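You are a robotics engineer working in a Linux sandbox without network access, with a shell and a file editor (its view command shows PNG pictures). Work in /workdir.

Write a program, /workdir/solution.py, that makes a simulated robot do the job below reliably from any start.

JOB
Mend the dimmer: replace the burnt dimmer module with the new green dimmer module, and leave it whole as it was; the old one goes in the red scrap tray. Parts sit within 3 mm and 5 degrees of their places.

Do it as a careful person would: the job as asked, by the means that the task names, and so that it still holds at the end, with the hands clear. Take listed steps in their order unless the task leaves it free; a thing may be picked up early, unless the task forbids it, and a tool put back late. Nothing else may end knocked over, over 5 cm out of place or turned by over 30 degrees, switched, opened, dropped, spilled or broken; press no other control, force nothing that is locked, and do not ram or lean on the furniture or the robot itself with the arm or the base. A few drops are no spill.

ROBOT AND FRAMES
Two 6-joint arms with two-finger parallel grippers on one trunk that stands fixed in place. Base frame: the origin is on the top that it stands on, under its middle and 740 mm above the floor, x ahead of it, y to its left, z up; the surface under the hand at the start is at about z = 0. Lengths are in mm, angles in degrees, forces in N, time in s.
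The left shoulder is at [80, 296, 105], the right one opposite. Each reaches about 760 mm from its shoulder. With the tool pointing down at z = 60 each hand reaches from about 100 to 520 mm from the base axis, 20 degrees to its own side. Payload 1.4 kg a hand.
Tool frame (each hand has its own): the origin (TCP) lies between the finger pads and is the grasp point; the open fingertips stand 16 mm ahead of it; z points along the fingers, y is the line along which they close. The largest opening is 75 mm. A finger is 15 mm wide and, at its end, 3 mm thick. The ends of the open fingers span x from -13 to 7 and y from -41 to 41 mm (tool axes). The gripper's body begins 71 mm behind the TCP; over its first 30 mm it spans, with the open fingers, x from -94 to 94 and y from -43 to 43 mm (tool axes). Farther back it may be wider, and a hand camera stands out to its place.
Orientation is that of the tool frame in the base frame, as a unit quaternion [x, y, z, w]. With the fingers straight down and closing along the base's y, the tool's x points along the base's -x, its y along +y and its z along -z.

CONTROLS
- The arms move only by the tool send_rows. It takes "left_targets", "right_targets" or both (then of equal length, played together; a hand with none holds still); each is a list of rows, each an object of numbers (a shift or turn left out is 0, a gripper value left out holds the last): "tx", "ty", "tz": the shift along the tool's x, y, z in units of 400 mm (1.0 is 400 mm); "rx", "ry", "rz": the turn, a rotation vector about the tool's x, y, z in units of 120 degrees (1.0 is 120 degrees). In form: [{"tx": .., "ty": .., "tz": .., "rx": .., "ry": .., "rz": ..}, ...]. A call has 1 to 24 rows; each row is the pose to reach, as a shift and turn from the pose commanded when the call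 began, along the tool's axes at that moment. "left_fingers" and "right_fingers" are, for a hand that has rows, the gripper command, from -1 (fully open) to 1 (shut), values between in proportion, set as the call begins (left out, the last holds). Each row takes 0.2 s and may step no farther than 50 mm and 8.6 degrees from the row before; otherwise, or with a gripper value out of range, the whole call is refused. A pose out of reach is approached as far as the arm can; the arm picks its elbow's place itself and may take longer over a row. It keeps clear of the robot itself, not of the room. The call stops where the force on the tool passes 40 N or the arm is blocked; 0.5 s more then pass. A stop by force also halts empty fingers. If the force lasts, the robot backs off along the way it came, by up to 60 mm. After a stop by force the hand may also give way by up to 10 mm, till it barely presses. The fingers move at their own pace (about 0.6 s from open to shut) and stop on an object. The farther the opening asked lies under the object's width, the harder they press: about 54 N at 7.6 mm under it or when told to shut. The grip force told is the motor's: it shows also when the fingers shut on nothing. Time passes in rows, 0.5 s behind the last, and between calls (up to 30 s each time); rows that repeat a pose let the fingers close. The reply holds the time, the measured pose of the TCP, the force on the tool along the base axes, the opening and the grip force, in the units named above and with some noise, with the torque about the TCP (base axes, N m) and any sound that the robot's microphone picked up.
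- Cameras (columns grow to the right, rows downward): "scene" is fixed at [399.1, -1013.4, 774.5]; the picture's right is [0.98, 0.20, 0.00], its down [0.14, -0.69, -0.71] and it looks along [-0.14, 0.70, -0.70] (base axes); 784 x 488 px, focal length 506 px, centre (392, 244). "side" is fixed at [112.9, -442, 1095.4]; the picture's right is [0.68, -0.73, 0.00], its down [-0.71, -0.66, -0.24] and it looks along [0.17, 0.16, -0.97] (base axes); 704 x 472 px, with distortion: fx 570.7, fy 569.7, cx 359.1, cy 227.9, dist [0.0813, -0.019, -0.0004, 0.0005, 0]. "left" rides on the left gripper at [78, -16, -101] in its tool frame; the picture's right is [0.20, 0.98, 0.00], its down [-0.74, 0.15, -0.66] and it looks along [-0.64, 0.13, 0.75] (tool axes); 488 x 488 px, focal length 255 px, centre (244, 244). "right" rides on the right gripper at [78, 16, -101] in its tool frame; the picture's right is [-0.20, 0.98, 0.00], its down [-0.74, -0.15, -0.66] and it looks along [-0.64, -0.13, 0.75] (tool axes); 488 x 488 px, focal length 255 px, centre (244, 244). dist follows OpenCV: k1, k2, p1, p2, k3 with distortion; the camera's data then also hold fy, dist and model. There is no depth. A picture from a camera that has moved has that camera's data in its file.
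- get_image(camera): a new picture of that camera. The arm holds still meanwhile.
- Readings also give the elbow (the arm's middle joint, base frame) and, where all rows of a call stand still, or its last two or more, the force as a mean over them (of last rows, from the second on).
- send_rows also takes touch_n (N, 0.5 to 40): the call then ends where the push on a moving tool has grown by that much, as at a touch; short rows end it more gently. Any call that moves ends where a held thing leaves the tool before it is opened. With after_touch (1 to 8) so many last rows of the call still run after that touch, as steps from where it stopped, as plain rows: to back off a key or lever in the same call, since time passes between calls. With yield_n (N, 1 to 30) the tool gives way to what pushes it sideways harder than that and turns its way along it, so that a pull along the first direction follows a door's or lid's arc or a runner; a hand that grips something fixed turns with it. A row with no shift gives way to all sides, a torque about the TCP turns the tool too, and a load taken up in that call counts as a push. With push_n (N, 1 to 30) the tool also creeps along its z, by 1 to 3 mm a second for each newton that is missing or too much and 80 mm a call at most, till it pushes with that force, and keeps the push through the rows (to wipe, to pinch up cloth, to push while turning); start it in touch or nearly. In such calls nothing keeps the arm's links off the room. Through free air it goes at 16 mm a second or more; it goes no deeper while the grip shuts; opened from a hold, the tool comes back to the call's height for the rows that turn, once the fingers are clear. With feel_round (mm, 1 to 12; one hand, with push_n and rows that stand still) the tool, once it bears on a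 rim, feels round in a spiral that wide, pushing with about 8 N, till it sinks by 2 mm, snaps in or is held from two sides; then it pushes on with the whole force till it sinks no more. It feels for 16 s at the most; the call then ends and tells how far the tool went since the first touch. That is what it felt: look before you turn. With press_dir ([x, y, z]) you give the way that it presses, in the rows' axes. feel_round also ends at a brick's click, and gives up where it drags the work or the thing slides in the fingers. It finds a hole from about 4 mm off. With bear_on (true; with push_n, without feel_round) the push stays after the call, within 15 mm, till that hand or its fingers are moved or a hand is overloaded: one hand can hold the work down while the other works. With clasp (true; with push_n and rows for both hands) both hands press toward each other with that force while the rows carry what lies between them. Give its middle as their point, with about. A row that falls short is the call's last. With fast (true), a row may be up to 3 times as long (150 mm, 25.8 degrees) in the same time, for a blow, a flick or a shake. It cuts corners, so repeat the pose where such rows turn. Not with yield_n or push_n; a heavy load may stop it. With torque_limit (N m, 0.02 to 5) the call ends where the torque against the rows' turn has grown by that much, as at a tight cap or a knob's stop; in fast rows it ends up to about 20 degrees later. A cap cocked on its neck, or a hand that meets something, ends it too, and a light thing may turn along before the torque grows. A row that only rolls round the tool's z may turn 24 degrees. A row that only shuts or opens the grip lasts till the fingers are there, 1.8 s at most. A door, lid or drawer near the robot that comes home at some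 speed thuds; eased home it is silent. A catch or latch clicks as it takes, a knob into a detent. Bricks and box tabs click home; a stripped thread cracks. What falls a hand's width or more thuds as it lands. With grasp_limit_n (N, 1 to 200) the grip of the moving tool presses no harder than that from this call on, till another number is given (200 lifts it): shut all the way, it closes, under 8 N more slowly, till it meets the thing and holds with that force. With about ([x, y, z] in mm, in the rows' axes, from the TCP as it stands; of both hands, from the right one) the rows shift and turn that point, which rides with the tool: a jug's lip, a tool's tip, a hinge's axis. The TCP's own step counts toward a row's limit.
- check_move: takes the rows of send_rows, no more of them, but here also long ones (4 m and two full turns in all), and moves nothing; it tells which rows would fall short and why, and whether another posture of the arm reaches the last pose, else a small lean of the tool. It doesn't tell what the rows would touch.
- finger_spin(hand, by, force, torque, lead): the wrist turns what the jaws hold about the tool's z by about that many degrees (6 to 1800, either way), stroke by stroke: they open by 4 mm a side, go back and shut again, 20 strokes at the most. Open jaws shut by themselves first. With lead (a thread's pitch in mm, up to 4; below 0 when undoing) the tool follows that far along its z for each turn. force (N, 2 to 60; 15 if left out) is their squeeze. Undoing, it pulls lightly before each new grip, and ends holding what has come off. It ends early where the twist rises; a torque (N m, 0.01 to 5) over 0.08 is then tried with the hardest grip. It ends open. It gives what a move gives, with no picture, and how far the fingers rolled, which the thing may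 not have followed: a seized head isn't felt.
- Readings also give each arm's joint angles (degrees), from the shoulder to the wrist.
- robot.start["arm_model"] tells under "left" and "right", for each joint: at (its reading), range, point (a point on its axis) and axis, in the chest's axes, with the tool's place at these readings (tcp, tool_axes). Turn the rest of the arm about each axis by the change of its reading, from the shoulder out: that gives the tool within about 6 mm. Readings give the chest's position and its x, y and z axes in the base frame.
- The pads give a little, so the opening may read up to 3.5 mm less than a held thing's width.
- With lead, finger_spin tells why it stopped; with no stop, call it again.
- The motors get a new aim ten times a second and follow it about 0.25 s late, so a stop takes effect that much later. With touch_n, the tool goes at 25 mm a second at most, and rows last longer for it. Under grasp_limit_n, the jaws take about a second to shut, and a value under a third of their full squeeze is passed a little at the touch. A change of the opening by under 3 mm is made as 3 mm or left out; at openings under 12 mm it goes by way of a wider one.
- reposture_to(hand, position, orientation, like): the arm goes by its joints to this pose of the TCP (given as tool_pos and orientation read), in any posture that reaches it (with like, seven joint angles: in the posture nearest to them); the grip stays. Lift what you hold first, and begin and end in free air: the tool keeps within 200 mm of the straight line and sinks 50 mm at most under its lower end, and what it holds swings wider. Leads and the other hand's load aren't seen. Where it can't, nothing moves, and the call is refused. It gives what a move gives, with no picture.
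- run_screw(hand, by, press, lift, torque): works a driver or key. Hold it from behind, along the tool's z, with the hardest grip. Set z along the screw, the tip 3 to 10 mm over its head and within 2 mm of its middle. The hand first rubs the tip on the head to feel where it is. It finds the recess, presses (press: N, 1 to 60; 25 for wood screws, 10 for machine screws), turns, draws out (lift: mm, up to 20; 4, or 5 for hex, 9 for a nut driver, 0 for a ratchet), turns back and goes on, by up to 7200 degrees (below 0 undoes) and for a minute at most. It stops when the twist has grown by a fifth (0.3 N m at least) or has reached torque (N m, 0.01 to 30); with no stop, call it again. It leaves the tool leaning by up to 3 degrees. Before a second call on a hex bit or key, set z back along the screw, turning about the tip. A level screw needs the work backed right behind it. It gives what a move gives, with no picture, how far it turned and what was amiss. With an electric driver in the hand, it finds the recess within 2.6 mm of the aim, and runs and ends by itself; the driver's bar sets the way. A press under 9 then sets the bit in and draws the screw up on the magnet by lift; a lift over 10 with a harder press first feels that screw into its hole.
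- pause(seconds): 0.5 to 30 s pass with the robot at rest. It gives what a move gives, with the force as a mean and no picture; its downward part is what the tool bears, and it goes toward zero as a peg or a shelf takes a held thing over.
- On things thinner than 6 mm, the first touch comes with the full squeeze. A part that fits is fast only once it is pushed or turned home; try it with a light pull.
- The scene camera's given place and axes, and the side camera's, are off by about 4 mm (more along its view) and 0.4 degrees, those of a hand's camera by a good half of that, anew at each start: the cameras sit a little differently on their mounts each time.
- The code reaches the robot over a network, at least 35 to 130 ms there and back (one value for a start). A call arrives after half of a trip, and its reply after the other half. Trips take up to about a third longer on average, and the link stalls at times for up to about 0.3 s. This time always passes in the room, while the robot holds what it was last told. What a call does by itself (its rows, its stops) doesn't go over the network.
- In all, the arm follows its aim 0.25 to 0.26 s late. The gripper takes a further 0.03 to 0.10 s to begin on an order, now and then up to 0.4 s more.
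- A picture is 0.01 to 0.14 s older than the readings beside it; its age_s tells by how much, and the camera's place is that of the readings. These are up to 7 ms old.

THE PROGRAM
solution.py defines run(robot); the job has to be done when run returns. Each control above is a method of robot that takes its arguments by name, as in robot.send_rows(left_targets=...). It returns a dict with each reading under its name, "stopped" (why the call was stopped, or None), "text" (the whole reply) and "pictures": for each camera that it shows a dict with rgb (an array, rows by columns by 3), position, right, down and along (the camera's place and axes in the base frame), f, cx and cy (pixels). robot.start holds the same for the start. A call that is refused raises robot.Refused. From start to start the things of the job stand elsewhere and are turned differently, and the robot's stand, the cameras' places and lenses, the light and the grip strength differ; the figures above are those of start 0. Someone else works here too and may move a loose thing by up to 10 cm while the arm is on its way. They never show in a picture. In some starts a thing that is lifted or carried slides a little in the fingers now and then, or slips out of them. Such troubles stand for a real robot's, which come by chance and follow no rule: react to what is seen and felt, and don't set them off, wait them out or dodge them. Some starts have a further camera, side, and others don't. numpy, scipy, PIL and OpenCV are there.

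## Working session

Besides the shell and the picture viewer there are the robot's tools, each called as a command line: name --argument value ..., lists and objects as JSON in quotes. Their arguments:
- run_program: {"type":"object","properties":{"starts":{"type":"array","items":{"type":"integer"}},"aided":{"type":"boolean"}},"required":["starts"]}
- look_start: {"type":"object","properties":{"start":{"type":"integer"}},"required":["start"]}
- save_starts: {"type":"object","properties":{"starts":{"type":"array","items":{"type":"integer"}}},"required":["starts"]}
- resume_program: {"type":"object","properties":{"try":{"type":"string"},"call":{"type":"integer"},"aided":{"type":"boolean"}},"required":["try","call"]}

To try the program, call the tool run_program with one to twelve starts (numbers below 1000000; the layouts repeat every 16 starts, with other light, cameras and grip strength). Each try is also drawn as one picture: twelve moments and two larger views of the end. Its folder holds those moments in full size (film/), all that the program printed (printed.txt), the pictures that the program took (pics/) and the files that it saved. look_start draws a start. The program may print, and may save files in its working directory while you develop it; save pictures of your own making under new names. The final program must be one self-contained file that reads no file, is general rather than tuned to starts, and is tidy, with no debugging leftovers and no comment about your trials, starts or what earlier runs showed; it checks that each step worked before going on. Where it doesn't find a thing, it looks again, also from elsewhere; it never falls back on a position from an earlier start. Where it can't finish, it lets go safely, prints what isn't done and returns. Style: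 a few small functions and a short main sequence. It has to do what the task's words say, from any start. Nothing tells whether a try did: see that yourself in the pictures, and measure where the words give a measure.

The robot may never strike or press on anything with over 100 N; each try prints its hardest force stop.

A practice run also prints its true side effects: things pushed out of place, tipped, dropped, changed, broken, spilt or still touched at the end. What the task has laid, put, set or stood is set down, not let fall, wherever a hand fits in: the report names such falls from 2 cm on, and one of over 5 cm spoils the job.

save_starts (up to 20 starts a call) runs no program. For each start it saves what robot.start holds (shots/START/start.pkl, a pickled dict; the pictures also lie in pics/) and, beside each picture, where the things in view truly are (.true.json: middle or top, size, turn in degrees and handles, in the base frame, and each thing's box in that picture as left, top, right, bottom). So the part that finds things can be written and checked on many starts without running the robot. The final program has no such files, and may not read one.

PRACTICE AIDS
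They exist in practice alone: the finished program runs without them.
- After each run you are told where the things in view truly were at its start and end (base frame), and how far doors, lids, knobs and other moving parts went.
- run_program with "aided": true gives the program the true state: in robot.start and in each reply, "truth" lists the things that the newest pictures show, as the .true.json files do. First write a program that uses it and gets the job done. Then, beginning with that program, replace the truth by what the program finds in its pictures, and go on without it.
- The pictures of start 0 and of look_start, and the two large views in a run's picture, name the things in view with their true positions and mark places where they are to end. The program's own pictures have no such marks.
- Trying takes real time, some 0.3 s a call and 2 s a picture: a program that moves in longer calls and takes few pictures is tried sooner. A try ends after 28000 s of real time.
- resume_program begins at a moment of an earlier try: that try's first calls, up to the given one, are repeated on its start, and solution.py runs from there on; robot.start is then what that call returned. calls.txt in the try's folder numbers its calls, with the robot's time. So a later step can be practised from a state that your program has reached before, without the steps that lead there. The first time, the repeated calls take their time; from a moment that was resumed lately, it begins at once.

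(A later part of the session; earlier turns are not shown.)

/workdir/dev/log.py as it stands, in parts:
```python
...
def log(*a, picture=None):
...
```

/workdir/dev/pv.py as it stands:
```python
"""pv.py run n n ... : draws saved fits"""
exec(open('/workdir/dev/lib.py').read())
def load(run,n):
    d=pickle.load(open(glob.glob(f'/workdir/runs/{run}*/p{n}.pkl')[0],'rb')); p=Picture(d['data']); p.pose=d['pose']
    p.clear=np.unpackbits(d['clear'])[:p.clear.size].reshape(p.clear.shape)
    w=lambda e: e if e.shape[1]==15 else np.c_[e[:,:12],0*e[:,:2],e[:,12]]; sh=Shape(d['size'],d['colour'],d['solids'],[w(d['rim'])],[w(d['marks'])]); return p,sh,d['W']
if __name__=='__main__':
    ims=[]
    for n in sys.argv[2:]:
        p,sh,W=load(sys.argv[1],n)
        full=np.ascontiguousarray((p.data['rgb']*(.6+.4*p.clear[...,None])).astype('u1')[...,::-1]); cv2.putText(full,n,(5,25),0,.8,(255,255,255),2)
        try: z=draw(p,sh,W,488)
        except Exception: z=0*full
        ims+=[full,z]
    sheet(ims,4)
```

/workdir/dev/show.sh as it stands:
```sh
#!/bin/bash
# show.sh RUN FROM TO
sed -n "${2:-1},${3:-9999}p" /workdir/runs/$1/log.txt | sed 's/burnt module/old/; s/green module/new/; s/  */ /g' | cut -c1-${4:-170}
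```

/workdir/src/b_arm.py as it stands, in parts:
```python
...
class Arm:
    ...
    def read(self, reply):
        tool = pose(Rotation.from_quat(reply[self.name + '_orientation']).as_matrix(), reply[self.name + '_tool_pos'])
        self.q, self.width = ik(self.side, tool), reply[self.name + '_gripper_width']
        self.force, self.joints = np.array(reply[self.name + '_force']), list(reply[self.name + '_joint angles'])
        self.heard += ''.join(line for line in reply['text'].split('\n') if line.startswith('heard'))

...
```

run_program --starts '[402,403,404,406,407,408,409,410,412,413,414,415]' --aided true

```text
start 402: the program ran to its end; ended at 1259 s after 699 calls; force stops 0; side effects: dim knob is still touched; picture: runs/059_start402/film.png
truly, at the start (base frame, mm): dimmer base middle [284.0, 252.0, 6.0], turned -55.0 degrees; green dimmer module middle [100.0, 54.0, 20.0], turned 103.0 degrees; dimmer cover middle [284.0, 252.0, 21.0], turned -55.0 degrees; dimmer knob middle [284.0, 252.0, 43.0], turned -55.0 degrees; red scrap tray top [503.0, 394.0, 4.0], turned -135.0 degrees; scrap tray middle [503.0, 394.0, 15.0], turned -135.0 degrees; leaflet middle [550.0, -26.0, 133.0], turned -150.0 degrees; bench bin middle [274.0, -458.0, 30.0], turned -133.0 degrees
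truly, at the end (base frame, mm): dimmer base middle [250.0, 210.0, 6.0], turned -61.0 degrees; green dimmer module middle [250.0, 210.0, 24.0], turned 119.0 degrees; dimmer cover middle [250.0, 210.0, 21.0], turned -61.0 degrees; dimmer knob middle [251.0, 210.0, 52.0], turned -90.0 degrees; burnt dimmer module middle [494.0, 385.0, 24.0], turned -104.0 degrees; red scrap tray top [503.0, 394.0, 4.0], turned -135.0 degrees; bench bin middle [274.0, -458.0, 30.0], turned -133.0 degrees; scrap tray middle [503.0, 394.0, 15.0], turned -135.0 degrees; leaflet middle [550.0, -26.0, 133.0], turned -150.0 degrees
stopped early
L26 take the knob off | trouble: PLAN ('knob', 'x', 30)
L58 take the knob off | trouble: FORCED DROP
L196 fit the knob | trouble: the knob has moved
L314 fit the knob | trouble: the knob does not go in
L411 fit the knob | trouble: the knob does not go in
L521 fit the knob | trouble: the knob does not go in
L630 fit the knob | trouble: the knob does not go in
L743 fit the knob | trouble: the knob does not go in
L873 fit the knob | trouble: the knob does not go in
L990 fit the knob | trouble: the knob does not go in
calls 699 clock 1259.4

start 403: the program ran to its end; ended at 527 s after 264 calls; force stops 0; side effects: none; picture: runs/059_start403/film.png
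truly, at the start (base frame, mm): dimmer base middle [238.0, -284.0, 6.0], turned -100.0 degrees; green dimmer module middle [374.0, -162.0, 20.0], turned -115.0 degrees; dimmer cover middle [238.0, -284.0, 21.0], turned -100.0 degrees; dimmer knob middle [238.0, -284.0, 43.0], turned -100.0 degrees; red scrap tray top [153.0, 42.0, 4.0], turned -13.0 degrees; masking tape middle [359.0, 345.0, 13.0], turned 39.0 degrees; leaflet middle [570.0, -40.0, 133.0], turned -41.0 degrees; bench bin middle [246.0, 486.0, 30.0], turned -47.0 degrees; scrap tray middle [153.0, 42.0, 15.0], turned -13.0 degrees
truly, at the end (base frame, mm): dimmer base middle [241.0, -281.0, 6.0], turned -103.0 degrees; green dimmer module middle [241.0, -281.0, 24.0], turned -102.0 degrees; dimmer cover middle [241.0, -281.0, 21.0], turned -103.0 degrees; dimmer knob middle [241.0, -281.0, 43.0], turned -101.0 degrees; burnt dimmer module middle [152.0, 40.0, 24.0], turned 167.0 degrees; red scrap tray top [153.0, 42.0, 4.0], turned -13.0 degrees; masking tape middle [359.0, 345.0, 13.0], turned 39.0 degrees; bench bin middle [246.0, 486.0, 30.0], turned -47.0 degrees; scrap tray middle [153.0, 42.0, 15.0], turned -13.0 degrees
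L27 take the knob off | trouble: PLAN ('knob', 'y', 45)
L60 take the knob off | trouble: FORCED DROP
calls 264 clock 527.4

start 404: the program ran to its end; ended at 460 s after 237 calls; force stops 0; side effects: none; picture: runs/059_start404/film.png
truly, at the start (base frame, mm): dimmer base middle [275.0, 187.0, 6.0], turned -143.0 degrees; green dimmer module middle [247.0, 48.0, 20.0], turned -112.0 degrees; dimmer cover middle [275.0, 187.0, 21.0], turned -143.0 degrees; dimmer knob middle [275.0, 187.0, 43.0], turned -143.0 degrees; red scrap tray top [697.0, 162.0, 4.0], turned -178.0 degrees; leaflet middle [539.0, -136.0, 133.0], turned -173.0 degrees; scrap tray middle [697.0, 162.0, 15.0], turned -178.0 degrees; masking tape middle [740.0, -348.0, 13.0], turned -96.0 degrees
truly, at the end (base frame, mm): dimmer base middle [272.0, 189.0, 6.0], turned -143.0 degrees; green dimmer module middle [272.0, 189.0, 24.0], turned -143.0 degrees; dimmer cover middle [272.0, 189.0, 21.0], turned -143.0 degrees; dimmer knob middle [272.0, 189.0, 43.0], turned -142.0 degrees; burnt dimmer module middle [691.0, 163.0, 24.0], turned 4.0 degrees; red scrap tray top [697.0, 162.0, 4.0], turned -178.0 degrees; leaflet middle [539.0, -136.0, 133.0], turned -173.0 degrees
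L29 take the knob off | trouble: PLAN ('new', 'x', -50)
L128 fit the new module | trouble: FORCED DROP
calls 237 clock 460.4

start 406: the program ran to its end; ended at 661 s after 314 calls; force stops 1, the hardest at 40 N; side effects: none; picture: runs/059_start406/film.png
truly, at the start (base frame, mm): dimmer base middle [229.0, -214.0, 6.0], turned -121.0 degrees; green dimmer module middle [314.0, -373.0, 20.0], turned -150.0 degrees; dimmer cover middle [229.0, -214.0, 21.0], turned -121.0 degrees; dimmer knob middle [229.0, -214.0, 43.0], turned -121.0 degrees; red scrap tray top [344.0, 290.0, 4.0], turned -102.0 degrees; scrap tray middle [344.0, 290.0, 15.0], turned -102.0 degrees; masking tape middle [698.0, 290.0, 13.0], turned -6.0 degrees; leaflet middle [600.0, -13.0, 133.0], turned -102.0 degrees; bench bin middle [718.0, 470.0, 30.0], turned -92.0 degrees; bench bin middle [718.0, -530.0, 30.0], turned -88.0 degrees
truly, at the end (base frame, mm): dimmer base middle [226.0, -218.0, 6.0], turned -122.0 degrees; green dimmer module middle [226.0, -218.0, 24.0], turned -122.0 degrees; dimmer cover middle [226.0, -218.0, 21.0], turned -122.0 degrees; dimmer knob middle [226.0, -218.0, 43.0], turned -122.0 degrees; burnt dimmer module middle [352.0, 286.0, 24.0], turned -69.0 degrees; red scrap tray top [344.0, 290.0, 4.0], turned -102.0 degrees; scrap tray middle [344.0, 290.0, 15.0], turned -102.0 degrees
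L26 take the knob off | trouble: PLAN ('new', 'y', 45)
L114 put the burnt module in the tray | trouble: the dimmer is not where it was expected
L164 fit the new module | trouble: FORCED DROP
L170 fit the new module | trouble: the new module is not clearly seen in the fingers
L176 fit the new module | trouble: the new module is not clearly seen in the fingers
L190 fit the new module | trouble: the new module has moved
calls 314 clock 660.6

start 407: the program ran to its end; ended at 549 s after 268 calls; force stops 0; side effects: none; picture: runs/059_start407/film.png
truly, at the start (base frame, mm): dimmer base middle [248.0, -112.0, 6.0], turned -104.0 degrees; green dimmer module middle [326.0, -431.0, 20.0], turned -6.0 degrees; dimmer cover middle [248.0, -112.0, 21.0], turned -104.0 degrees; dimmer knob middle [248.0, -112.0, 43.0], turned -104.0 degrees; red scrap tray top [267.0, 354.0, 4.0], turned -58.0 degrees; scrap tray middle [267.0, 354.0, 15.0], turned -58.0 degrees; leaflet middle [551.0, -57.0, 133.0], turned -108.0 degrees; masking tape middle [648.0, 340.0, 13.0], turned -6.0 degrees; bench bin middle [668.0, 520.0, 30.0], turned -92.0 degrees; bench bin middle [668.0, -480.0, 30.0], turned -88.0 degrees
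truly, at the end (base frame, mm): dimmer base middle [246.0, -105.0, 6.0], turned -103.0 degrees; green dimmer module middle [246.0, -105.0, 24.0], turned 77.0 degrees; dimmer cover middle [246.0, -105.0, 21.0], turned -103.0 degrees; dimmer knob middle [246.0, -105.0, 43.0], turned -102.0 degrees; red scrap tray top [267.0, 354.0, 4.0], turned -58.0 degrees; scrap tray middle [267.0, 354.0, 15.0], turned -58.0 degrees
L43 take the knob off | trouble: PLAN ('new', 'x', -50)
L109 fit the new module | trouble: FORCED DROP
L115 fit the new module | trouble: the new module is not clearly seen in the fingers
L121 fit the new module | trouble: the new module is not clearly seen in the fingers
L145 fit the new module | trouble: the new module is not where it was expected
calls 268 clock 548.5

start 408: the program ran to its end; ended at 590 s after 320 calls; force stops 0; side effects: none; picture: runs/059_start408/film.png
truly, at the start (base frame, mm): dimmer base middle [337.0, -217.0, 6.0], turned -112.0 degrees; green dimmer module middle [398.0, -437.0, 20.0], turned 120.0 degrees; dimmer cover middle [337.0, -217.0, 21.0], turned -112.0 degrees; dimmer knob middle [337.0, -217.0, 43.0], turned -112.0 degrees; red scrap tray top [183.0, 23.0, 4.0], turned -32.0 degrees; masking tape middle [359.0, 274.0, 13.0], turned 39.0 degrees; bench bin middle [246.0, 416.0, 30.0], turned -47.0 degrees; leaflet middle [567.0, -46.0, 133.0], turned -48.0 degrees; scrap tray middle [183.0, 23.0, 15.0], turned -32.0 degrees
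truly, at the end (base frame, mm): dimmer base middle [336.0, -219.0, 6.0], turned -112.0 degrees; green dimmer module middle [335.0, -219.0, 24.0], turned -112.0 degrees; dimmer cover middle [336.0, -219.0, 21.0], turned -112.0 degrees; dimmer knob middle [336.0, -219.0, 43.0], turned -113.0 degrees; burnt dimmer module middle [185.0, 22.0, 24.0], turned -2.0 degrees; red scrap tray top [183.0, 23.0, 4.0], turned -32.0 degrees; masking tape middle [359.0, 274.0, 13.0], turned 39.0 degrees; bench bin middle [246.0, 416.0, 30.0], turned -47.0 degrees; scrap tray middle [183.0, 23.0, 15.0], turned -32.0 degrees; leaflet middle [567.0, -46.0, 133.0], turned -48.0 degrees
L26 take the knob off | trouble: PLAN ('new', 'x', -50)
L118 fit the new module | trouble: FORCED DROP
L124 fit the new module | trouble: the new module is not clearly seen in the fingers
L130 fit the new module | trouble: the new module is not clearly seen in the fingers
L164 fit the new module | trouble: the new module is not where it was expected
L195 fit the new module | trouble: the new module has moved
calls 320 clock 589.5

start 409: the program ran to its end; ended at 1412 s after 712 calls; force stops 1, the hardest at 40 N; side effects: dim knob is still touched; picture: runs/059_start409/film.png
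truly, at the start (base frame, mm): dimmer base middle [207.0, -42.0, 6.0], turned -50.0 degrees; green dimmer module middle [289.0, -404.0, 20.0], turned -138.0 degrees; dimmer cover middle [207.0, -42.0, 21.0], turned -50.0 degrees; dimmer knob middle [207.0, -42.0, 43.0], turned -50.0 degrees; red scrap tray top [211.0, 200.0, 4.0], turned -125.0 degrees; scrap tray middle [211.0, 200.0, 15.0], turned -125.0 degrees; leaflet middle [495.0, -50.0, 133.0], turned -90.0 degrees; masking tape middle [648.0, 290.0, 13.0], turned -6.0 degrees; bench bin middle [668.0, 470.0, 30.0], turned -92.0 degrees; bench bin middle [668.0, -530.0, 30.0], turned -88.0 degrees
truly, at the end (base frame, mm): dimmer base middle [198.0, -38.0, 6.0], turned -50.0 degrees; green dimmer module middle [198.0, -37.0, 24.0], turned 130.0 degrees; dimmer cover middle [198.0, -38.0, 21.0], turned -50.0 degrees; dimmer knob middle [197.0, -36.0, 52.0], turned -71.0 degrees; burnt dimmer module middle [215.0, 202.0, 24.0], turned -94.0 degrees; red scrap tray top [211.0, 200.0, 4.0], turned -125.0 degrees; scrap tray middle [211.0, 200.0, 15.0], turned -125.0 degrees; leaflet middle [495.0, -50.0, 133.0], turned -90.0 degrees
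stopped early
L42 take the knob off | trouble: PLAN ('knob', 'x', 30)
L46 take the knob off | trouble: FORCED DROP
L168 fit the cover | trouble: the cover has moved
L224 fit the knob | trouble: the knob has moved
L389 fit the knob | trouble: the knob does not go in
L542 fit the knob | trouble: the knob does not go in
L698 fit the knob | trouble: the knob does not go in
L807 fit the knob | trouble: the knob does not go in
L912 fit the knob | trouble: the knob does not go in
L1035 fit the knob | trouble: the knob does not go in
calls 712 clock 1412.0

start 410: the program ran to its end; ended at 653 s after 316 calls; force stops 0; side effects: none; picture: runs/059_start410/film.png
truly, at the start (base frame, mm): dimmer base middle [400.0, -76.0, 6.0], turned -96.0 degrees; green dimmer module middle [235.0, -141.0, 20.0], turned -156.0 degrees; dimmer cover middle [400.0, -76.0, 21.0], turned -96.0 degrees; dimmer knob middle [400.0, -76.0, 43.0], turned -96.0 degrees; red scrap tray top [265.0, 319.0, 4.0], turned -66.0 degrees; scrap tray middle [265.0, 319.0, 15.0], turned -66.0 degrees; leaflet middle [579.0, -84.0, 133.0], turned -91.0 degrees; masking tape middle [698.0, 290.0, 13.0], turned -6.0 degrees; bench bin middle [718.0, 470.0, 30.0], turned -92.0 degrees; bench bin middle [718.0, -530.0, 30.0], turned -88.0 degrees
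truly, at the end (base frame, mm): dimmer base middle [395.0, -75.0, 6.0], turned -96.0 degrees; green dimmer module middle [395.0, -75.0, 24.0], turned 84.0 degrees; dimmer cover middle [395.0, -75.0, 21.0], turned -96.0 degrees; dimmer knob middle [395.0, -75.0, 43.0], turned -95.0 degrees; burnt dimmer module middle [264.0, 317.0, 24.0], turned 115.0 degrees; red scrap tray top [265.0, 319.0, 4.0], turned -66.0 degrees; scrap tray middle [265.0, 319.0, 15.0], turned -66.0 degrees
L26 take the knob off | trouble: PLAN ('new', 'x', 65)
L113 fit the new module | trouble: the new module has moved
L131 fit the new module | trouble: the right arm fell short
L200 fit the new module | trouble: the new module is not clearly seen in the fingers
calls 316 clock 653.3

start 412: the program ran to its end; ended at 501 s after 255 calls; force stops 0; side effects: none; picture: runs/059_start412/film.png
truly, at the start (base frame, mm): dimmer base middle [313.0, -82.0, 6.0], turned -32.0 degrees; green dimmer module middle [258.0, -452.0, 20.0], turned -61.0 degrees; dimmer cover middle [313.0, -82.0, 21.0], turned -32.0 degrees; dimmer knob middle [313.0, -82.0, 43.0], turned -32.0 degrees; red scrap tray top [344.0, 306.0, 4.0], turned -51.0 degrees; scrap tray middle [344.0, 306.0, 15.0], turned -51.0 degrees; masking tape middle [698.0, 290.0, 13.0], turned -6.0 degrees; leaflet middle [591.0, -30.0, 133.0], turned -104.0 degrees; bench bin middle [718.0, 470.0, 30.0], turned -92.0 degrees; bench bin middle [718.0, -530.0, 30.0], turned -88.0 degrees
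truly, at the end (base frame, mm): dimmer base middle [316.0, -80.0, 6.0], turned -31.0 degrees; dimmer cover middle [316.0, -80.0, 21.0], turned -31.0 degrees; dimmer knob middle [316.0, -80.0, 43.0], turned -32.0 degrees; burnt dimmer module middle [344.0, 307.0, 24.0], turned -80.0 degrees; red scrap tray top [344.0, 306.0, 4.0], turned -51.0 degrees; scrap tray middle [344.0, 306.0, 15.0], turned -51.0 degrees
L47 take the knob off | trouble: PLAN ('new', 'y', 45)
L110 fit the new module | trouble: FORCED DROP
L116 fit the new module | trouble: the new module is not clearly seen in the fingers
L122 fit the new module | trouble: the new module is not clearly seen in the fingers
L156 fit the new module | trouble: the new module is not where it was expected
calls 255 clock 501.4

start 413: the program ran to its end; ended at 422 s after 219 calls; force stops 0; side effects: none; picture: runs/059_start413/film.png
truly, at the start (base frame, mm): dimmer base middle [365.0, 284.0, 6.0], turned 24.0 degrees; green dimmer module middle [435.0, 413.0, 20.0], turned -78.0 degrees; dimmer cover middle [365.0, 284.0, 21.0], turned 24.0 degrees; dimmer knob middle [365.0, 284.0, 43.0], turned 24.0 degrees; red scrap tray top [134.0, 113.0, 4.0], turned 71.0 degrees; scrap tray middle [134.0, 113.0, 15.0], turned 71.0 degrees; leaflet middle [66.0, 574.0, 133.0], turned 42.0 degrees
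truly, at the end (base frame, mm): dimmer base middle [360.0, 282.0, 6.0], turned 20.0 degrees; green dimmer module middle [360.0, 282.0, 24.0], turned 20.0 degrees; dimmer cover middle [360.0, 282.0, 21.0], turned 20.0 degrees; dimmer knob middle [360.0, 282.0, 43.0], turned 22.0 degrees; burnt dimmer module middle [137.0, 115.0, 24.0], turned -50.0 degrees; red scrap tray top [134.0, 113.0, 4.0], turned 71.0 degrees; leaflet middle [66.0, 574.0, 133.0], turned 42.0 degrees
L29 take the knob off | trouble: PLAN ('cover', 'x', 25)
L80 take the cover off | trouble: FORCED DROP
calls 219 clock 422.3

start 414: the program ran to its end; ended at 636 s after 315 calls; force stops 1, the hardest at 40 N; side effects: none; picture: runs/059_start414/film.png
truly, at the start (base frame, mm): dimmer base middle [220.0, 228.0, 6.0], turned -112.0 degrees; green dimmer module middle [408.0, 60.0, 20.0], turned 39.0 degrees; dimmer cover middle [220.0, 228.0, 21.0], turned -112.0 degrees; dimmer knob middle [220.0, 228.0, 43.0], turned -112.0 degrees; red scrap tray top [258.0, 492.0, 4.0], turned -80.0 degrees; leaflet middle [629.0, 170.0, 133.0], turned -78.0 degrees; scrap tray middle [258.0, 492.0, 15.0], turned -80.0 degrees; bench bin middle [718.0, -330.0, 30.0], turned -88.0 degrees; masking tape middle [698.0, 490.0, 13.0], turned -6.0 degrees
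truly, at the end (base frame, mm): dimmer base middle [221.0, 227.0, 6.0], turned -111.0 degrees; green dimmer module middle [221.0, 227.0, 24.0], turned 68.0 degrees; dimmer cover middle [221.0, 227.0, 21.0], turned -111.0 degrees; dimmer knob middle [221.0, 227.0, 43.0], turned -113.0 degrees; burnt dimmer module middle [259.0, 493.0, 24.0], turned -49.0 degrees; red scrap tray top [258.0, 492.0, 4.0], turned -80.0 degrees; scrap tray middle [258.0, 492.0, 15.0], turned -80.0 degrees
L26 take the knob off | trouble: PLAN ('cover', 'x', 25)
L97 take the cover off | trouble: FORCED DROP
L205 fit the cover | trouble: the dimmer is not where it was expected
L233 fit the cover | trouble: the right arm was stopped: stopped in row 8 (right hand): the held thing left the tool; the commanded pose is now the mea
calls 315 clock 635.7

start 415: the program ran to its end; ended at 657 s after 323 calls; force stops 1, the hardest at 40 N; side effects: none; picture: runs/059_start415/film.png
truly, at the start (base frame, mm): dimmer base middle [396.0, -173.0, 6.0], turned 14.0 degrees; green dimmer module middle [292.0, -252.0, 20.0], turned 173.0 degrees; dimmer cover middle [396.0, -173.0, 21.0], turned 14.0 degrees; dimmer knob middle [396.0, -173.0, 43.0], turned 14.0 degrees; red scrap tray top [200.0, 18.0, 4.0], turned -83.0 degrees; masking tape middle [359.0, 345.0, 13.0], turned 39.0 degrees; bench bin middle [246.0, 486.0, 30.0], turned -47.0 degrees; scrap tray middle [200.0, 18.0, 15.0], turned -83.0 degrees; leaflet middle [576.0, 16.0, 133.0], turned -57.0 degrees
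truly, at the end (base frame, mm): dimmer base middle [394.0, -167.0, 6.0], turned 14.0 degrees; green dimmer module middle [394.0, -167.0, 24.0], turned -166.0 degrees; dimmer cover middle [394.0, -167.0, 21.0], turned 14.0 degrees; dimmer knob middle [394.0, -167.0, 43.0], turned 14.0 degrees; burnt dimmer module middle [200.0, 22.0, 24.0], turned -83.0 degrees; red scrap tray top [200.0, 18.0, 4.0], turned -83.0 degrees; masking tape middle [359.0, 345.0, 13.0], turned 39.0 degrees; scrap tray middle [200.0, 18.0, 15.0], turned -83.0 degrees; leaflet middle [576.0, 16.0, 133.0], turned -57.0 degrees
L26 take the knob off | trouble: PLAN ('knob', 'y', 45)
L59 take the knob off | trouble: FORCED DROP
L137 fit the new module | trouble: the new module has moved
L260 fit the cover | trouble: the left arm was stopped: stopped in row 5 (left hand): the held thing left the tool; the commanded pose is now the measu
calls 323 clock 656.9
```

```bash
cd /workdir; f() { dev/show.sh 059_start$1 $2 $3 200 | sed "s/true: .*| \($4 [^|]*\).*/true: \1/" | grep -v travel | uniq; echo; }; f 402 58 62 knob; f 402 190 215 knob; f 409 46 52 knob; f 409 218 236 knob; f 403 60 63 knob; f 415 59 62 knob;  f 413 80 83 cover; f 414 97 100 cover
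```

```text
trouble: FORCED DROP
 at call 63
 true: knob [399 206 9] y-145 t180 
STEP take the cover off call 66 t 142.5
station right 3000 22.0 28.0 [244.09 207.71 -60.51] True [-0.64 0. -0.77] 

 true: knob [399 206 9] y-145 t180 
STEP fit the knob call 180 t 357.5
choose knob [(63, 'left'), (23, 'left'), (28, 'left'), (3, 'left'), (-12, 'left'), (-64, 'left'), (-89, 'right'), (-85, 'right')] 
 spot knob 1.0 [ 398.58 211.21 3.28 -0.28 0.16 -120.05] [p33]
 true: knob [399 206 9] y-145 t180 
trouble: the knob has moved
 at call 183
 true: knob [399 206 9] y-145 t180 
choose knob [(63, 'left'), (23, 'left'), (43, 'left'), (3, 'left'), (-12, 'left'), (-59, 'left'), (-89, 'right'), (-22, 'right')] 
 spot knob 0.96 [ 398.08 206.98 2.9 -0.29 0.24 -120.05] [p34]
 true: knob [399 206 9] y-145 t180 
 offset 1.0 [ 0.61 0.94 42.3 0.49 180. -0.74] [0.3 0.7 1.6] [p35]
 true: knob [399 206 9] y-145 t180 
 miss [ 0.61 -0.95 -0.7 -0.47 0. -0.31] 
take knob left 30.4 [-0.8 -0.33 0.5 0.21 -0.52 0.5 ] 
 held knob 0.99 [-1.41 0.11 19.76] [ 2.4 0.09 -1.25 0.12 0.02 -0. ] 
 held knob 1.0 [-2.05 0.21 20.8 ] [ 0.65 0.08 -1.03 0.02 -0.07 -0. ] 
 spot dimmer 0.99 [248.25 211.8 -0.33 -0.34 0.04 -60.09] [p36]
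 true: knob [250 210 59] y-86 t179 
 learn left 0.06 [ 0.4 0.24 -0.33 -0.3 -0.12 0.09] [-1.21 0.42 0. 0.52 2.92 0.11] 
 held knob 1.0 [-1.87 0.17 20.51] [-0.18 -0.04 0.28 -0.04 -0.17 0. ] 
 offset 0.99 [-2.32 1.41 45.05 -0.24 0.36 -0.07] [-0.6 0.5 4. ] [p37]

trouble: FORCED DROP
 at call 46
 true: knob [290 17 9] y-163 t180 
STEP take the cover off call 49 t 107.5
station right 3000 16.52 22.52 [204.51 -42.98 131.05] True [ 0.6 -0.22 -0.77] 
station left 3000 20.5 19.73 [ 210. -120. 60.] False [-0.6 -0.22 -0.77] 

 true: knob [290 17 9] y-163 t180
STEP fit the knob call 197 t 409.1
choose knob [(23, 'left'), (50, 'left'), (3, 'left'), (43, 'left'), (-45, 'left'), (37, 'right'), (40, 'right'), (-7, 'right'), (-115, 'right')] 
 spot knob 0.98 [292.03 18.82 4.83 0.28 -0.32 29.65] [p40]
 true: knob [290 17 9] y-163 t180 
trouble: the knob has moved
 at call 200
 true: knob [290 17 9] y-163 t180 
choose knob [(23, 'left'), (63, 'left'), (3, 'left'), (40, 'left'), (-46, 'left'), (-53, 'left'), (60, 'right'), (40, 'right'), (-8, 'right')] 
 spot knob 0.96 [290.82 15.64 4.03 -0.06 -0.57 29.65] [p41]
 true: knob [290 17 9] y-163 t180
 offset 1.0 [ -1.74 3.59 36.48 -178.82 0.36 -0.09] [ 0.1 -0.9 1.5] [p42]
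 true: knob [290 17 9] y-163 t180
 miss [ 1.76 3.45 -6.59 -1.18 -0.05 -0.23] 
 offset 0.96 [ 0.63 -0.6 44.13 179.8 0.27 0.16] [-0.4 -0.3 1.2] [p43]
 true: knob [290 17 9] y-163 t180
 miss [-0.63 -0.6 1.13 0.2 -0.1 0.18] 

trouble: FORCED DROP
 at call 66
 true: knob [ 299 -307 9] y-116 t0 
park knob 69.69 33.92 [ 300. -300. 0. -0. -0. -120.] 

trouble: FORCED DROP
 at call 60
 true: knob [266 263 9] y61 t0 
STEP take the cover off call 63 t 130.4

trouble: FORCED DROP
 at call 84
 true: cover [248 -8 13] y-66 t0 
STEP put the old in the tray call 86 t 181.8

trouble: FORCED DROP
 at call 108
 true: cover [237 -86 13] y-61 t0 
STEP put the old in the tray call 110 t 229.7
```

```bash
cd /workdir; f() { dev/show.sh 059_start$1 $2 $3 200 | grep -v travel | uniq; echo; }; f 406 96 122; f 414 188 212; f 410 122 140; f 410 190 204;  tail -4 runs/059_start412/log.txt | cut -c1-220
```

```text
park cover 61.3 34.52 [ 150. -90. 0. -0. -0. -150.] 
 lower [-1.2 -0.39 4.66] [0.5 0.4 1.3] 
 lower [-1.21 -0.2 1.96] [ 0.1 -0.8 4.3] 
STEP put the old in the tray call 105 t 223.6
choose old [(-42, 'left'), (48, 'left'), (35, 'left'), (23, 'right'), (17, 'right'), (12, 'right'), (38, 'right')] 
 spot dimmer 0.96 [ 297.05 -149.05 -0.17 -0.86 -0.91 -118.31] [p15]
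 true: base [ 297 -150 6] y-120 t0 | new [ 314 -373 20] y-150 t0 | cover [148 -93 13] y-152 t0 | knob [ 416 -416 9] y-152 t0 | old [ 297 -150 24] y-120 t0
 learn left 0.56 [ 3.01 -0.82 -0.17 0.29 -1. 0.63] [-0.51 0.62 0. 0.33 4.17 1.74] 
 offset 0.86 [ -5.82 -4.47 30.21 -0.3 148.49 -2.24] [-0.5 -0.1 0.6] [p16]
 true: base [ 297 -150 6] y-120 t0 | new [ 314 -373 20] y-150 t0 | cover [148 -93 13] y-152 t0 | knob [ 416 -416 9] y-152 t0 | old [ 297 -150 24] y-120 t0
 miss [-16.91 3.83 -16.51 -1.52 -3.51 0.71] 
 offset 0.97 [ 0.21 -1.09 51.12 -0.1 145.19 0.05] [ 0.1 -1.1 1.3] [p17]
 true: base [ 297 -150 6] y-120 t0 | new [ 314 -373 20] y-150 t0 | cover [148 -93 13] y-152 t0 | knob [ 416 -416 9] y-152 t0 | old [ 297 -150 24] y-120 t0
 miss [-0.9 1.09 -1.66 0.06 -0.19 0.06] 
take old left 52.7 [ 2.21 -0.99 0.3 -0.16 0.46 -0.64] 
trouble: the dimmer is not where it was expected
 at call 124
 true: base [ 297 -150 6] y-120 t0 | new [ 314 -373 20] y-150 t0 | cover [148 -93 13] y-152 t0 | knob [ 416 -416 9] y-152 t0 | old [ 298 -150 24] y-120 t0
 spot dimmer 1.0 [ 299.43 -149.87 -1.32 0.67 0.48 -118.28] [p18]
 true: base [ 297 -150 6] y-120 t0 | new [ 314 -373 20] y-150 t0 | cover [148 -93 13] y-152 t0 | knob [ 416 -416 9] y-152 t0 | old [ 298 -150 24] y-120 t0
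choose old [(-33, 'left'), (51, 'left'), (38, 'left'), (20, 'right'), (14, 'right'), (9, 'right'), (35, 'right')] 

 miss [-7.14 -0.78 -9.15 0.02 -2.94 -0.31] 
 offset 1.0 [ -0.75 1.22 45.59 -0.35 179.7 -0.41] [-0.1 -0.9 1.3] [p32]
 true: base [214 99 6] y-61 t0 | new [214 99 24] y120 t0 | cover [265 -90 13] y-60 t0 | knob [330 212 9] y-30 t0
 miss [-0.75 -1.22 0.6 -0.26 0.3 0.23] 
take cover right 58.1 [-0.08 -1.48 0.86 -0.25 -0.36 0.19] 
 held cover 0.81 [ 0.41 -0.22 20.04] [-0.2 -0.22 0.1 0.41 -0.25 -0.11] 
 held cover 0.76 [ 0.4 -0.42 20.42] [ 0.01 -0.21 -0.38 -0.37 0.39 -0.13] 
 spot dimmer 0.84 [216.61 96.15 2.28 -1.2 -1.5 119.32] [p33]
 true: base [214 99 6] y-61 t0 | new [214 99 24] y120 t0 | cover [155 65 60] y-61 t3 | knob [330 212 9] y-30 t0 | old [259 493 24] y-49 t0
 learn right 1.34 [-2.71 -3.15 2.28 -1.57 0.22 0.43] [ 0.58 0.35 0. -0.76 -1.79 -1.92] 
 held cover 0.69 [-0.6 -0.75 21.7 ] [ 1.01 -0.32 -1.27 -0.77 -2.66 -0.3 ] 
 offset 0.7 [-9.23 -1.32 22.21 -1.61 0.01 -0.2 ] [1.6 3.4 9.3] [p34]
 true: base [214 99 6] y-61 t0 | new [214 99 24] y120 t0 | cover [218 91 34] y-61 t2 | knob [330 212 9] y-30 t0
 spot dimmer 0.7 [214.5 97.58 -1.4 0.16 -0.82 119.71] [p35]
 true: base [214 99 6] y-61 t0 | new [214 99 24] y120 t0 | cover [218 91 34] y-61 t2 | knob [330 212 9] y-30 t0
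trouble: the dimmer is not where it was expected
 at call 195
 true: base [214 99 6] y-61 t0 | new [214 99 24] y120 t0 | cover [218 91 34] y-61 t2 | knob [330 212 9] y-30 t0
 spot dimmer 0.9 [212.23 95.91 -0.73 -0.12 0.11 118.86] [p36]
 true: base [214 99 6] y-61 t0 | new [214 99 24] y120 t0 | cover [ 180 -520 251] y122 t40 | knob [330 212 9] y-30 t0

 true: base [323 88 6] y-62 t0 | new [ 184 -188 20] y-154 t0 | cover [173 63 13] y-59 t0 | knob [413 238 9] y-59 t0 | old [264 317 24] y115 t0
 miss [-2.36 1.42 -0.88 -0.19 -0.42 -0.1 ] 
take new module right 37.1 [ 0.74 -0.2 0.57 -0.23 0.05 -0.08] 
 held new module 0.8 [-1.06 -0.25 24.84] [-0.29 0.25 -0.41 -0.53 -0.13 -0.06] 
park new module 67.49 27.45 [ 210. -180. 0. -0. -0. -90.] 
 !! 128 send_rows ["right hand out of reach, approached as far as the arm can: row 2 (row 2: the arm would meet the robot's body; short by 2.0 mm and 4.0 degrees)"] None
 !! 130 send_rows ["right hand out of reach, approached as far as the arm can: row 2 (row 2: the arm would meet the robot's body; short by 4.0 mm and 8.0 degrees)"] None
 !! 132 send_rows ["right hand out of reach, approached as far as the arm can: row 1 (row 1: the arm would meet the robot's body; short by 2.0 mm and 5.0 degrees)"] None
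trouble: the right arm fell short
 at call 133
 true: base [323 88 6] y-62 t0 | new [ 162 -178 60] y71 t42 | cover [173 63 13] y-59 t0 | knob [413 238 9] y-59 t0 | old [264 317 24] y115 t0
park new module 66.36 29.21 [ 210. -180. 0. 0. 0. 120.] 
 lower [-2.01 0.13 0.98] [ 0.3 -0.6 0.1] 
 lower [-2.01 0.56 -0.22] [ 0.4 -2. 8.2] 
choose new module [(50, 'left'), (39, 'left'), (-1, 'left'), (46, 'right'), (33, 'right'), (50, 'right'), (47, 'right'), (29, 'right')] 
 spot new module 0.9 [ 209.49 -178.17 0.24 -0.16 0.22 119.22] [p18]

 held new module 0.69 [ 9.13 -0.16 21.77] [-0.52 0.21 0.32 0.12 0.24 0.13] 
 offset 1.0 [ 6.51 2.4 20.74 -10.84 -14.07 178.42] [-1.3 -2.9 -0.4] [p32]
 true: base [317 92 6] y-63 t0 | new [319 89 40] y116 t11 | cover [173 63 13] y-59 t0 | knob [413 238 9] y-59 t0 | old [264 317 24] y115 t0
 miss [ 2.04 -1.39 1.26 -0.04 -1.04 0.15] 
 held new module 0.68 [ 8.89 -0.34 22.12] [ 0.34 -0.18 -0.25 -0.11 -0.06 -0.13] 
 offset 1.0 [ 3.84 3.9 22.33 -9.08 -14.74 178.61] [ 0.1 -0.7 1. ] [p33]
 true: base [317 92 6] y-63 t0 | new [319 91 42] y116 t10 | cover [173 63 13] y-59 t0 | knob [413 238 9] y-59 t0 | old [264 317 24] y115 t0
 miss [-0.47 0.33 -0.38 0.38 0.1 0.11] 
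 held new module 0.6 [10.89 -0.31 20.03] [-2.59 0.03 1.29 -0.46 1.34 -0.29] [p34]
 true: base [317 92 6] y-63 t0 | new [311 98 32] y117 t1 | cover [173 63 13] y-59 t0 | knob [413 238 9] y-59 t0 | old [264 317 24] y115 t0
trouble: the new module is not clearly seen in the fingers
 at call 184
 true: base [317 92 6] y-63 t0 | new [311 98 32] y117 t1 | cover [173 63 13] y-59 t0 | knob [413 238 9] y-59 t0 | old [264 317 24] y115 t0
park new module 38.02 2.14 [240. -60. 0. 0. 0. 120.] 

check knob 0.94 [ 0.44 -0.16  1.13  0.3   0.16 -0.  ] [p58]
      true: base [316 -80   6] y-31 t0 | green module [316 -80  24] y149 t0 | cover [316 -80  21] y-31 t0 | knob [316 -80  43] y-32 t0 | burnt module [344 307  24] y-80 t0
STEP put the dimmer back  call 254 t 496.2
  travel right spread 20 least 29.76 ends 29.76 high 0.0 
```

```bash
cd /workdir; for s in 406 414 415 409; do echo == $s; grep -n -A2 "!! .*40 N" runs/059_start$s/log.txt | cut -c1-330; grep -n "^hold\|^take\|^station" runs/059_start$s/log.txt | cut -c1-60 | head -5; awk '/learn|spot knob/{f=1;a=$2} /miss/{if(f)print NR, a, $0; f=0}' runs/059_start$s/log.txt | head -14 | cut -c1-90; done; python dev/pv.py 059_start402 33 35
```

```text
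== 406
55:      !! 54 send_rows ['heard: pop'] stopped in row 3 (left hand): the force on the tool passed its limit at 40 N (the readings are from after the stop); the commanded pose is now the measured one
56-  stop [-0.5  0.3  0.4] [-0.1   9.01  5.38  8.86 19.65  5.46] 
57-  pull 32 [ 3.16  1.13 10.63] [ 0.5 -0.1  0.4] [-0.5  0.3  0.4] heard: pop 
14:station right 3000 22.0 18.87 [300.  90. -90.] False [-0.
15:station left 3000 21.64 20.69 [ 300. -150. -120.] False [
24:take dimmer right 58.2 [ 0.04 -0.8  -0.04  0.75  0.35  0.
41:hold [-1.86  0.37  0.89  0.41 -0.15  0.17] [-0.7 -2.1 26.
51:take knob right 30.9 [-0.72 -0.15  2.48  0.35 -0.67  0.57
23 right     miss [-0.43 -1.35 -0.93  0.17 -0.35 -0.2 ] 
38 left     miss [ 0.17 -0.32 -0.63  0.05  0.06 -0.26] 
50 right     miss [-1.61  0.22 -1.8   0.03  0.09 -0.1 ] 
74 left     miss [ -0.37 -15.72  -8.87   3.55  -0.26   1.39] 
88 right     miss [-5.68 -4.13 -3.12  0.92 -1.17 -0.26] 
109 left     miss [-16.91   3.83 -16.51  -1.52  -3.51   0.71] 
129 left     miss [-17.29   4.55 -16.76  -1.35  -3.64   0.9 ] 
156 right     miss [-4.41 -1.74 -3.33  0.37 -1.26 -0.05] 
200 right     miss [-3.62  4.69 -1.95 -0.73 -1.24 -0.12] 
215 right     miss [ 4.16 -4.6   5.25 -0.81 -0.94 -0.39] 
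242 right     miss [-4.72 -0.3  -1.68  0.03 -1.38 -0.23] 
259 right     miss [-7.74  1.53  2.76  1.24  1.1   0.21] 
287 knob     miss [-4.57  1.13 -3.22  0.15 -1.07 -0.12] 
302 right     miss [-4.54  4.44  2.21  0.87  0.65  0.15] 
== 414
54:      !! 54 send_rows ['heard: pop'] stopped in row 2 (right hand): the force on the tool passed its limit at 40 N (the readings are from after the stop); the commanded pose is now the measured one
55-  stop [0.1 0.7 0.8] [ -0.02   6.84   4.27  -0.62 -22.33  -4.77] 
56-  pull 24 [ 2.45 -4.07  8.66] [-0.8  0.1  2.8] [0.1 0.7 0.8] heard: pop 
14:station right 3000 22.0 20.62 [210.  90. 120.] False [ 0.
15:station left 3000 19.9 15.5 [ 270. -210.   60.] False [-0
24:take dimmer left 58.3 [-0.45  1.45 -1.05 -0.13  0.33  0.6
42:hold [ 1.3   0.82  0.71 -1.23 -0.04 -0.89] [-1.3 -0.3 27.
51:take knob left 30.9 [ 1.33  0.36  1.58 -0.48  0.33 -0.7 ]
23 left     miss [-0.51  2.   -2.55 -0.7  -0.25 -0.73] 
39 right     miss [-1.2   1.26  0.3   0.06 -0.24 -0.16] 
50 left     miss [ 0.46  1.57 -2.91 -0.37 -0.35 -0.35] 
75 right     miss [ 0.69 12.44 -7.5  -2.64  0.49  0.07] 
89 left     miss [-1.62  1.65 -2.   -0.31 -0.66 -0.54] 
108 left     miss [-3.15  1.7  -2.08 -0.03 -0.39 -0.4 ] 
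136 left     miss [ 0.18  0.32  0.46 -0.09 -0.2  -0.43] 
148 left     miss [ 1.14 -1.32  4.95 -0.1  -0.61  0.25] 
171 right     miss [ -4.88  -0.63 -10.02   0.06  -2.65   0.57] 
188 right     miss [-7.14 -0.78 -9.15  0.02 -2.94 -0.31] 
226 right     miss [ 3.96 -1.09  3.54  0.11  2.51  0.02] 
243 right     miss [-2.27  0.73 -0.82 -0.23 -0.27 -0.24] 
255 right     miss [2.59 0.38 2.79 0.41 0.13 0.6 ] 
293 knob     miss [-0.09  1.5   0.14  0.06 -0.27 -0.13] 
== 415
52:      !! 49 send_rows ['heard: pop'] stopped in row 3 (right hand): the force on the tool passed its limit at 40 N (the readings are from after the stop); the commanded pose is now the measured one
53-  stop [-0.1 -0.9  0.7] [ -0.17   7.77   4.68   1.46 -20.63  -5.38] 
54-  pull 24 [ 1.81 -2.43  8.72] [-0.3 -1.5  5.4] [-0.1 -0.9  0.7] heard: pop 
14:station right 3000 21.64 19.22 [330.  60. 120.] False [ 0
15:station left 3000 19.45 18.62 [ 330. -120.  -90.] False [
24:take dimmer right 58.0 [ 2.92  2.4   2.23 -0.58  0.44 -0.
40:hold [ 0.58  0.87  1.71 -0.43  0.5   0.34] [ 1.6  0.  27.
49:take knob left 30.9 [ 1.75 -0.25 -1.17  0.17  0.49  0.15]
23 right     miss [-1.64 -1.14 -0.07  0.26 -0.3   0.05] 
37 right     miss [-0.59 -0.28 -0.12  0.09 -0.21 -0.17] 
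48 left     miss [ 0.34  0.72 -1.28 -0.32 -0.29 -0.48] 
73 right     miss [-1.15 13.75 -6.89 -3.02 -0.12 -0.1 ] 
87 left     miss [-6.14  1.78 -5.64 -0.21 -1.93 -0.  ] 
110 left     miss [-7.32  2.   -7.8  -0.1  -1.95 -0.17] 
147 right     miss [ 1.02  6.95 -1.22 -2.5   1.05 -0.25] 
163 right     miss [-10.36   0.7    6.33  -0.22   3.38   0.39] 
253 left     miss [-1.26 -5.57 -4.28  2.36 -0.32 -0.23] 
270 left     miss [ 0.58 -0.63 -2.3   0.44 -0.32  0.14] 
282 left     miss [-0.03  0.84  2.38  0.03 -2.59 -0.34] 
326 knob     miss [ 0.45 -1.29 -1.05  0.53 -0.15 -0.12] 
338 left     miss [-1.29 -0.72  1.57  0.43  0.84  0.28] 
396 right     miss [-0.05  1.48 -1.49 -0.63 -0.25 -0.24] 
== 409
38:      !! 37 send_rows ['heard: pop'] stopped in row 5 (right hand): the force on the tool passed its limit at 40 N (the readings are from after the stop); the commanded pose is now the measured one
39-  stop [ 1.1  0.5 -0.5] [  0.39   4.57   3.37  -6.57 -19.5   -4.78] 
40-  pull 16 [ 1.81 -2.81  8.71] [-0.1 -1.8  4.8] [ 1.1  0.5 -0.5] heard: pop 
14:station right 3000 16.7 22.7 [202.36 -41.33 130.07] True 
15:station left 3000 21.64 21.22 [210.   0.  60.] False [-0.
27:hold [0.18 0.85 1.41 0.01 0.14 0.57] [ 0.9  1.  29.3] 
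36:take knob left 30.9 [ 1.37 -0.33  2.31  0.15  0.76  0.14]
50:station right 3000 16.52 22.52 [204.51 -42.98 131.05] Tru
24 right     miss [-1.08  0.26 -1.88  0.08 -0.48 -0.41] 
35 left     miss [-1.11 -1.06 -1.39 -0.01 -0.01 -0.41] 
60 right     miss [-1.34  9.77 -4.9  -2.45 -0.47  0.51] 
74 left     miss [-6.19 -0.3  -4.97  0.38 -1.11 -0.21] 
97 left     miss [-3.65 -0.63 -5.76  0.29 -0.95 -0.28] 
127 right     miss [-0.21 -2.51  0.04  2.14  0.45  0.41] 
139 right     miss [ 2.53 -3.62  9.75 -0.52 -1.72 -1.06] 
178 left     miss [-3.78 -0.78 -2.65 -0.2  -1.19  0.11] 
193 left     miss [-3.6  -1.48  3.05 -0.3   0.73  0.27] 
233 knob     miss [ 1.76  3.45 -6.59 -1.18 -0.05 -0.23] 
248 left     miss [-5.79 -0.51  2.83  0.29  0.97  0.18] 
401 left     miss [-3.13  2.1   2.71  0.54  1.06  0.1 ] 
557 knob     miss [ 0.61 -0.41 -0.64  0.13  0.15  0.01] 
569 left     miss [-1.08 -1.91  0.44  0.16  0.2   0.28] 
```

View /workdir/v/m.png

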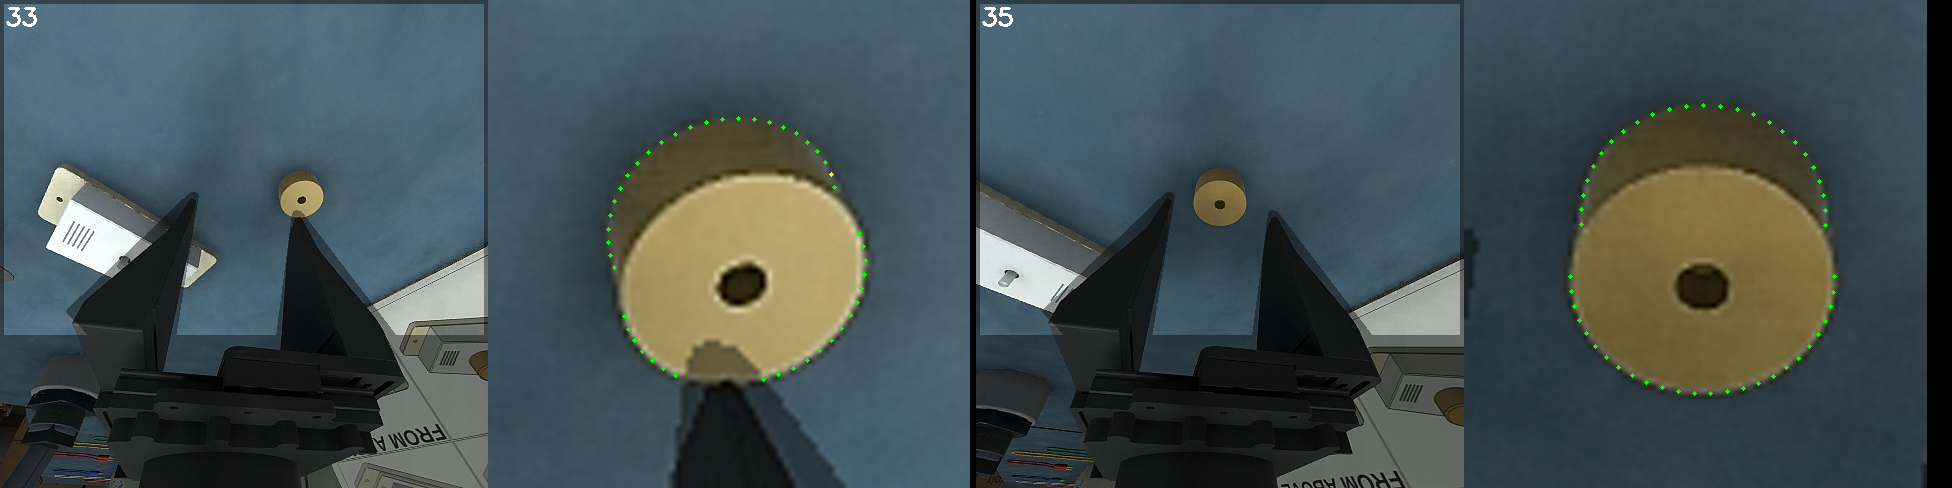

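```bash
cd /workdir; cat > /tmp/cnt.py <<'EOF'
import glob,re,collections
c=collections.Counter(); n=0; stops=0
for f in sorted(glob.glob('runs/0[45]*_start*/log.txt')):
    L=open(f).read().split('\n')
    if not any(l.startswith('survey') for l in L): continue
    n+=1; last=None; stops+=any('40 N' in l for l in L)
    for i,l in enumerate(L):
        if l.startswith('take '): last=' '.join(l.split()[1:3])
        if l.startswith('trouble') and ('left the tool' in l or 'left the fingers' in l):
            key=last.split()[0]; c[key]+=1
            t=next((x for x in L[i:i+3] if 'true:' in x),'')
            nm={'burnt':'burnt module','new':'green module','dimmer':'base'}.get(key,key)
            print(f[5:18],key,re.findall(nm+r' (\[[^|]*)',t))
print(n,c,stops)
EOF
python /tmp/cnt.py
```

```text
048_start27/l dimmer ['[ 331 -200    6] y-117 t0 ']
049_start27/l burnt ['[ 277 -102   23] y-69 t90']
049_start43/l dimmer ['[ 371 -249    8] y-110 t1 ']
050_start209/ new ['[ 193 -100   20] y-121 t0 ']
050_start209/ new ['[ 193 -101   20] y-123 t0 ']
051_start309/ burnt ['[266  58  24] y-57 t0']
051_start317/ cover ['[342 287  13] y-179 t0 ']
051_start317/ new ['[438 415  20] y-81 t0 ']
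052_start315/ knob ['[238 328   9] y-70 t0']
055_start401/ burnt ['[253 120  25] y-90 t26']
055_start401/ burnt ['[253 120  25] y-90 t26']
055_start405/ burnt ['[259 -49  32] y94 t0']
055_start405/ burnt ['[207 -44  18] y88 t150']
059_start414/ cover ['[ 332 -334   13] y119 t0 ']
059_start415/ cover ['[219 178  13] y31 t0 ']
94 Counter({'burnt': 6, 'new': 3, 'cover': 3, 'dimmer': 2, 'knob': 1}) 10
```

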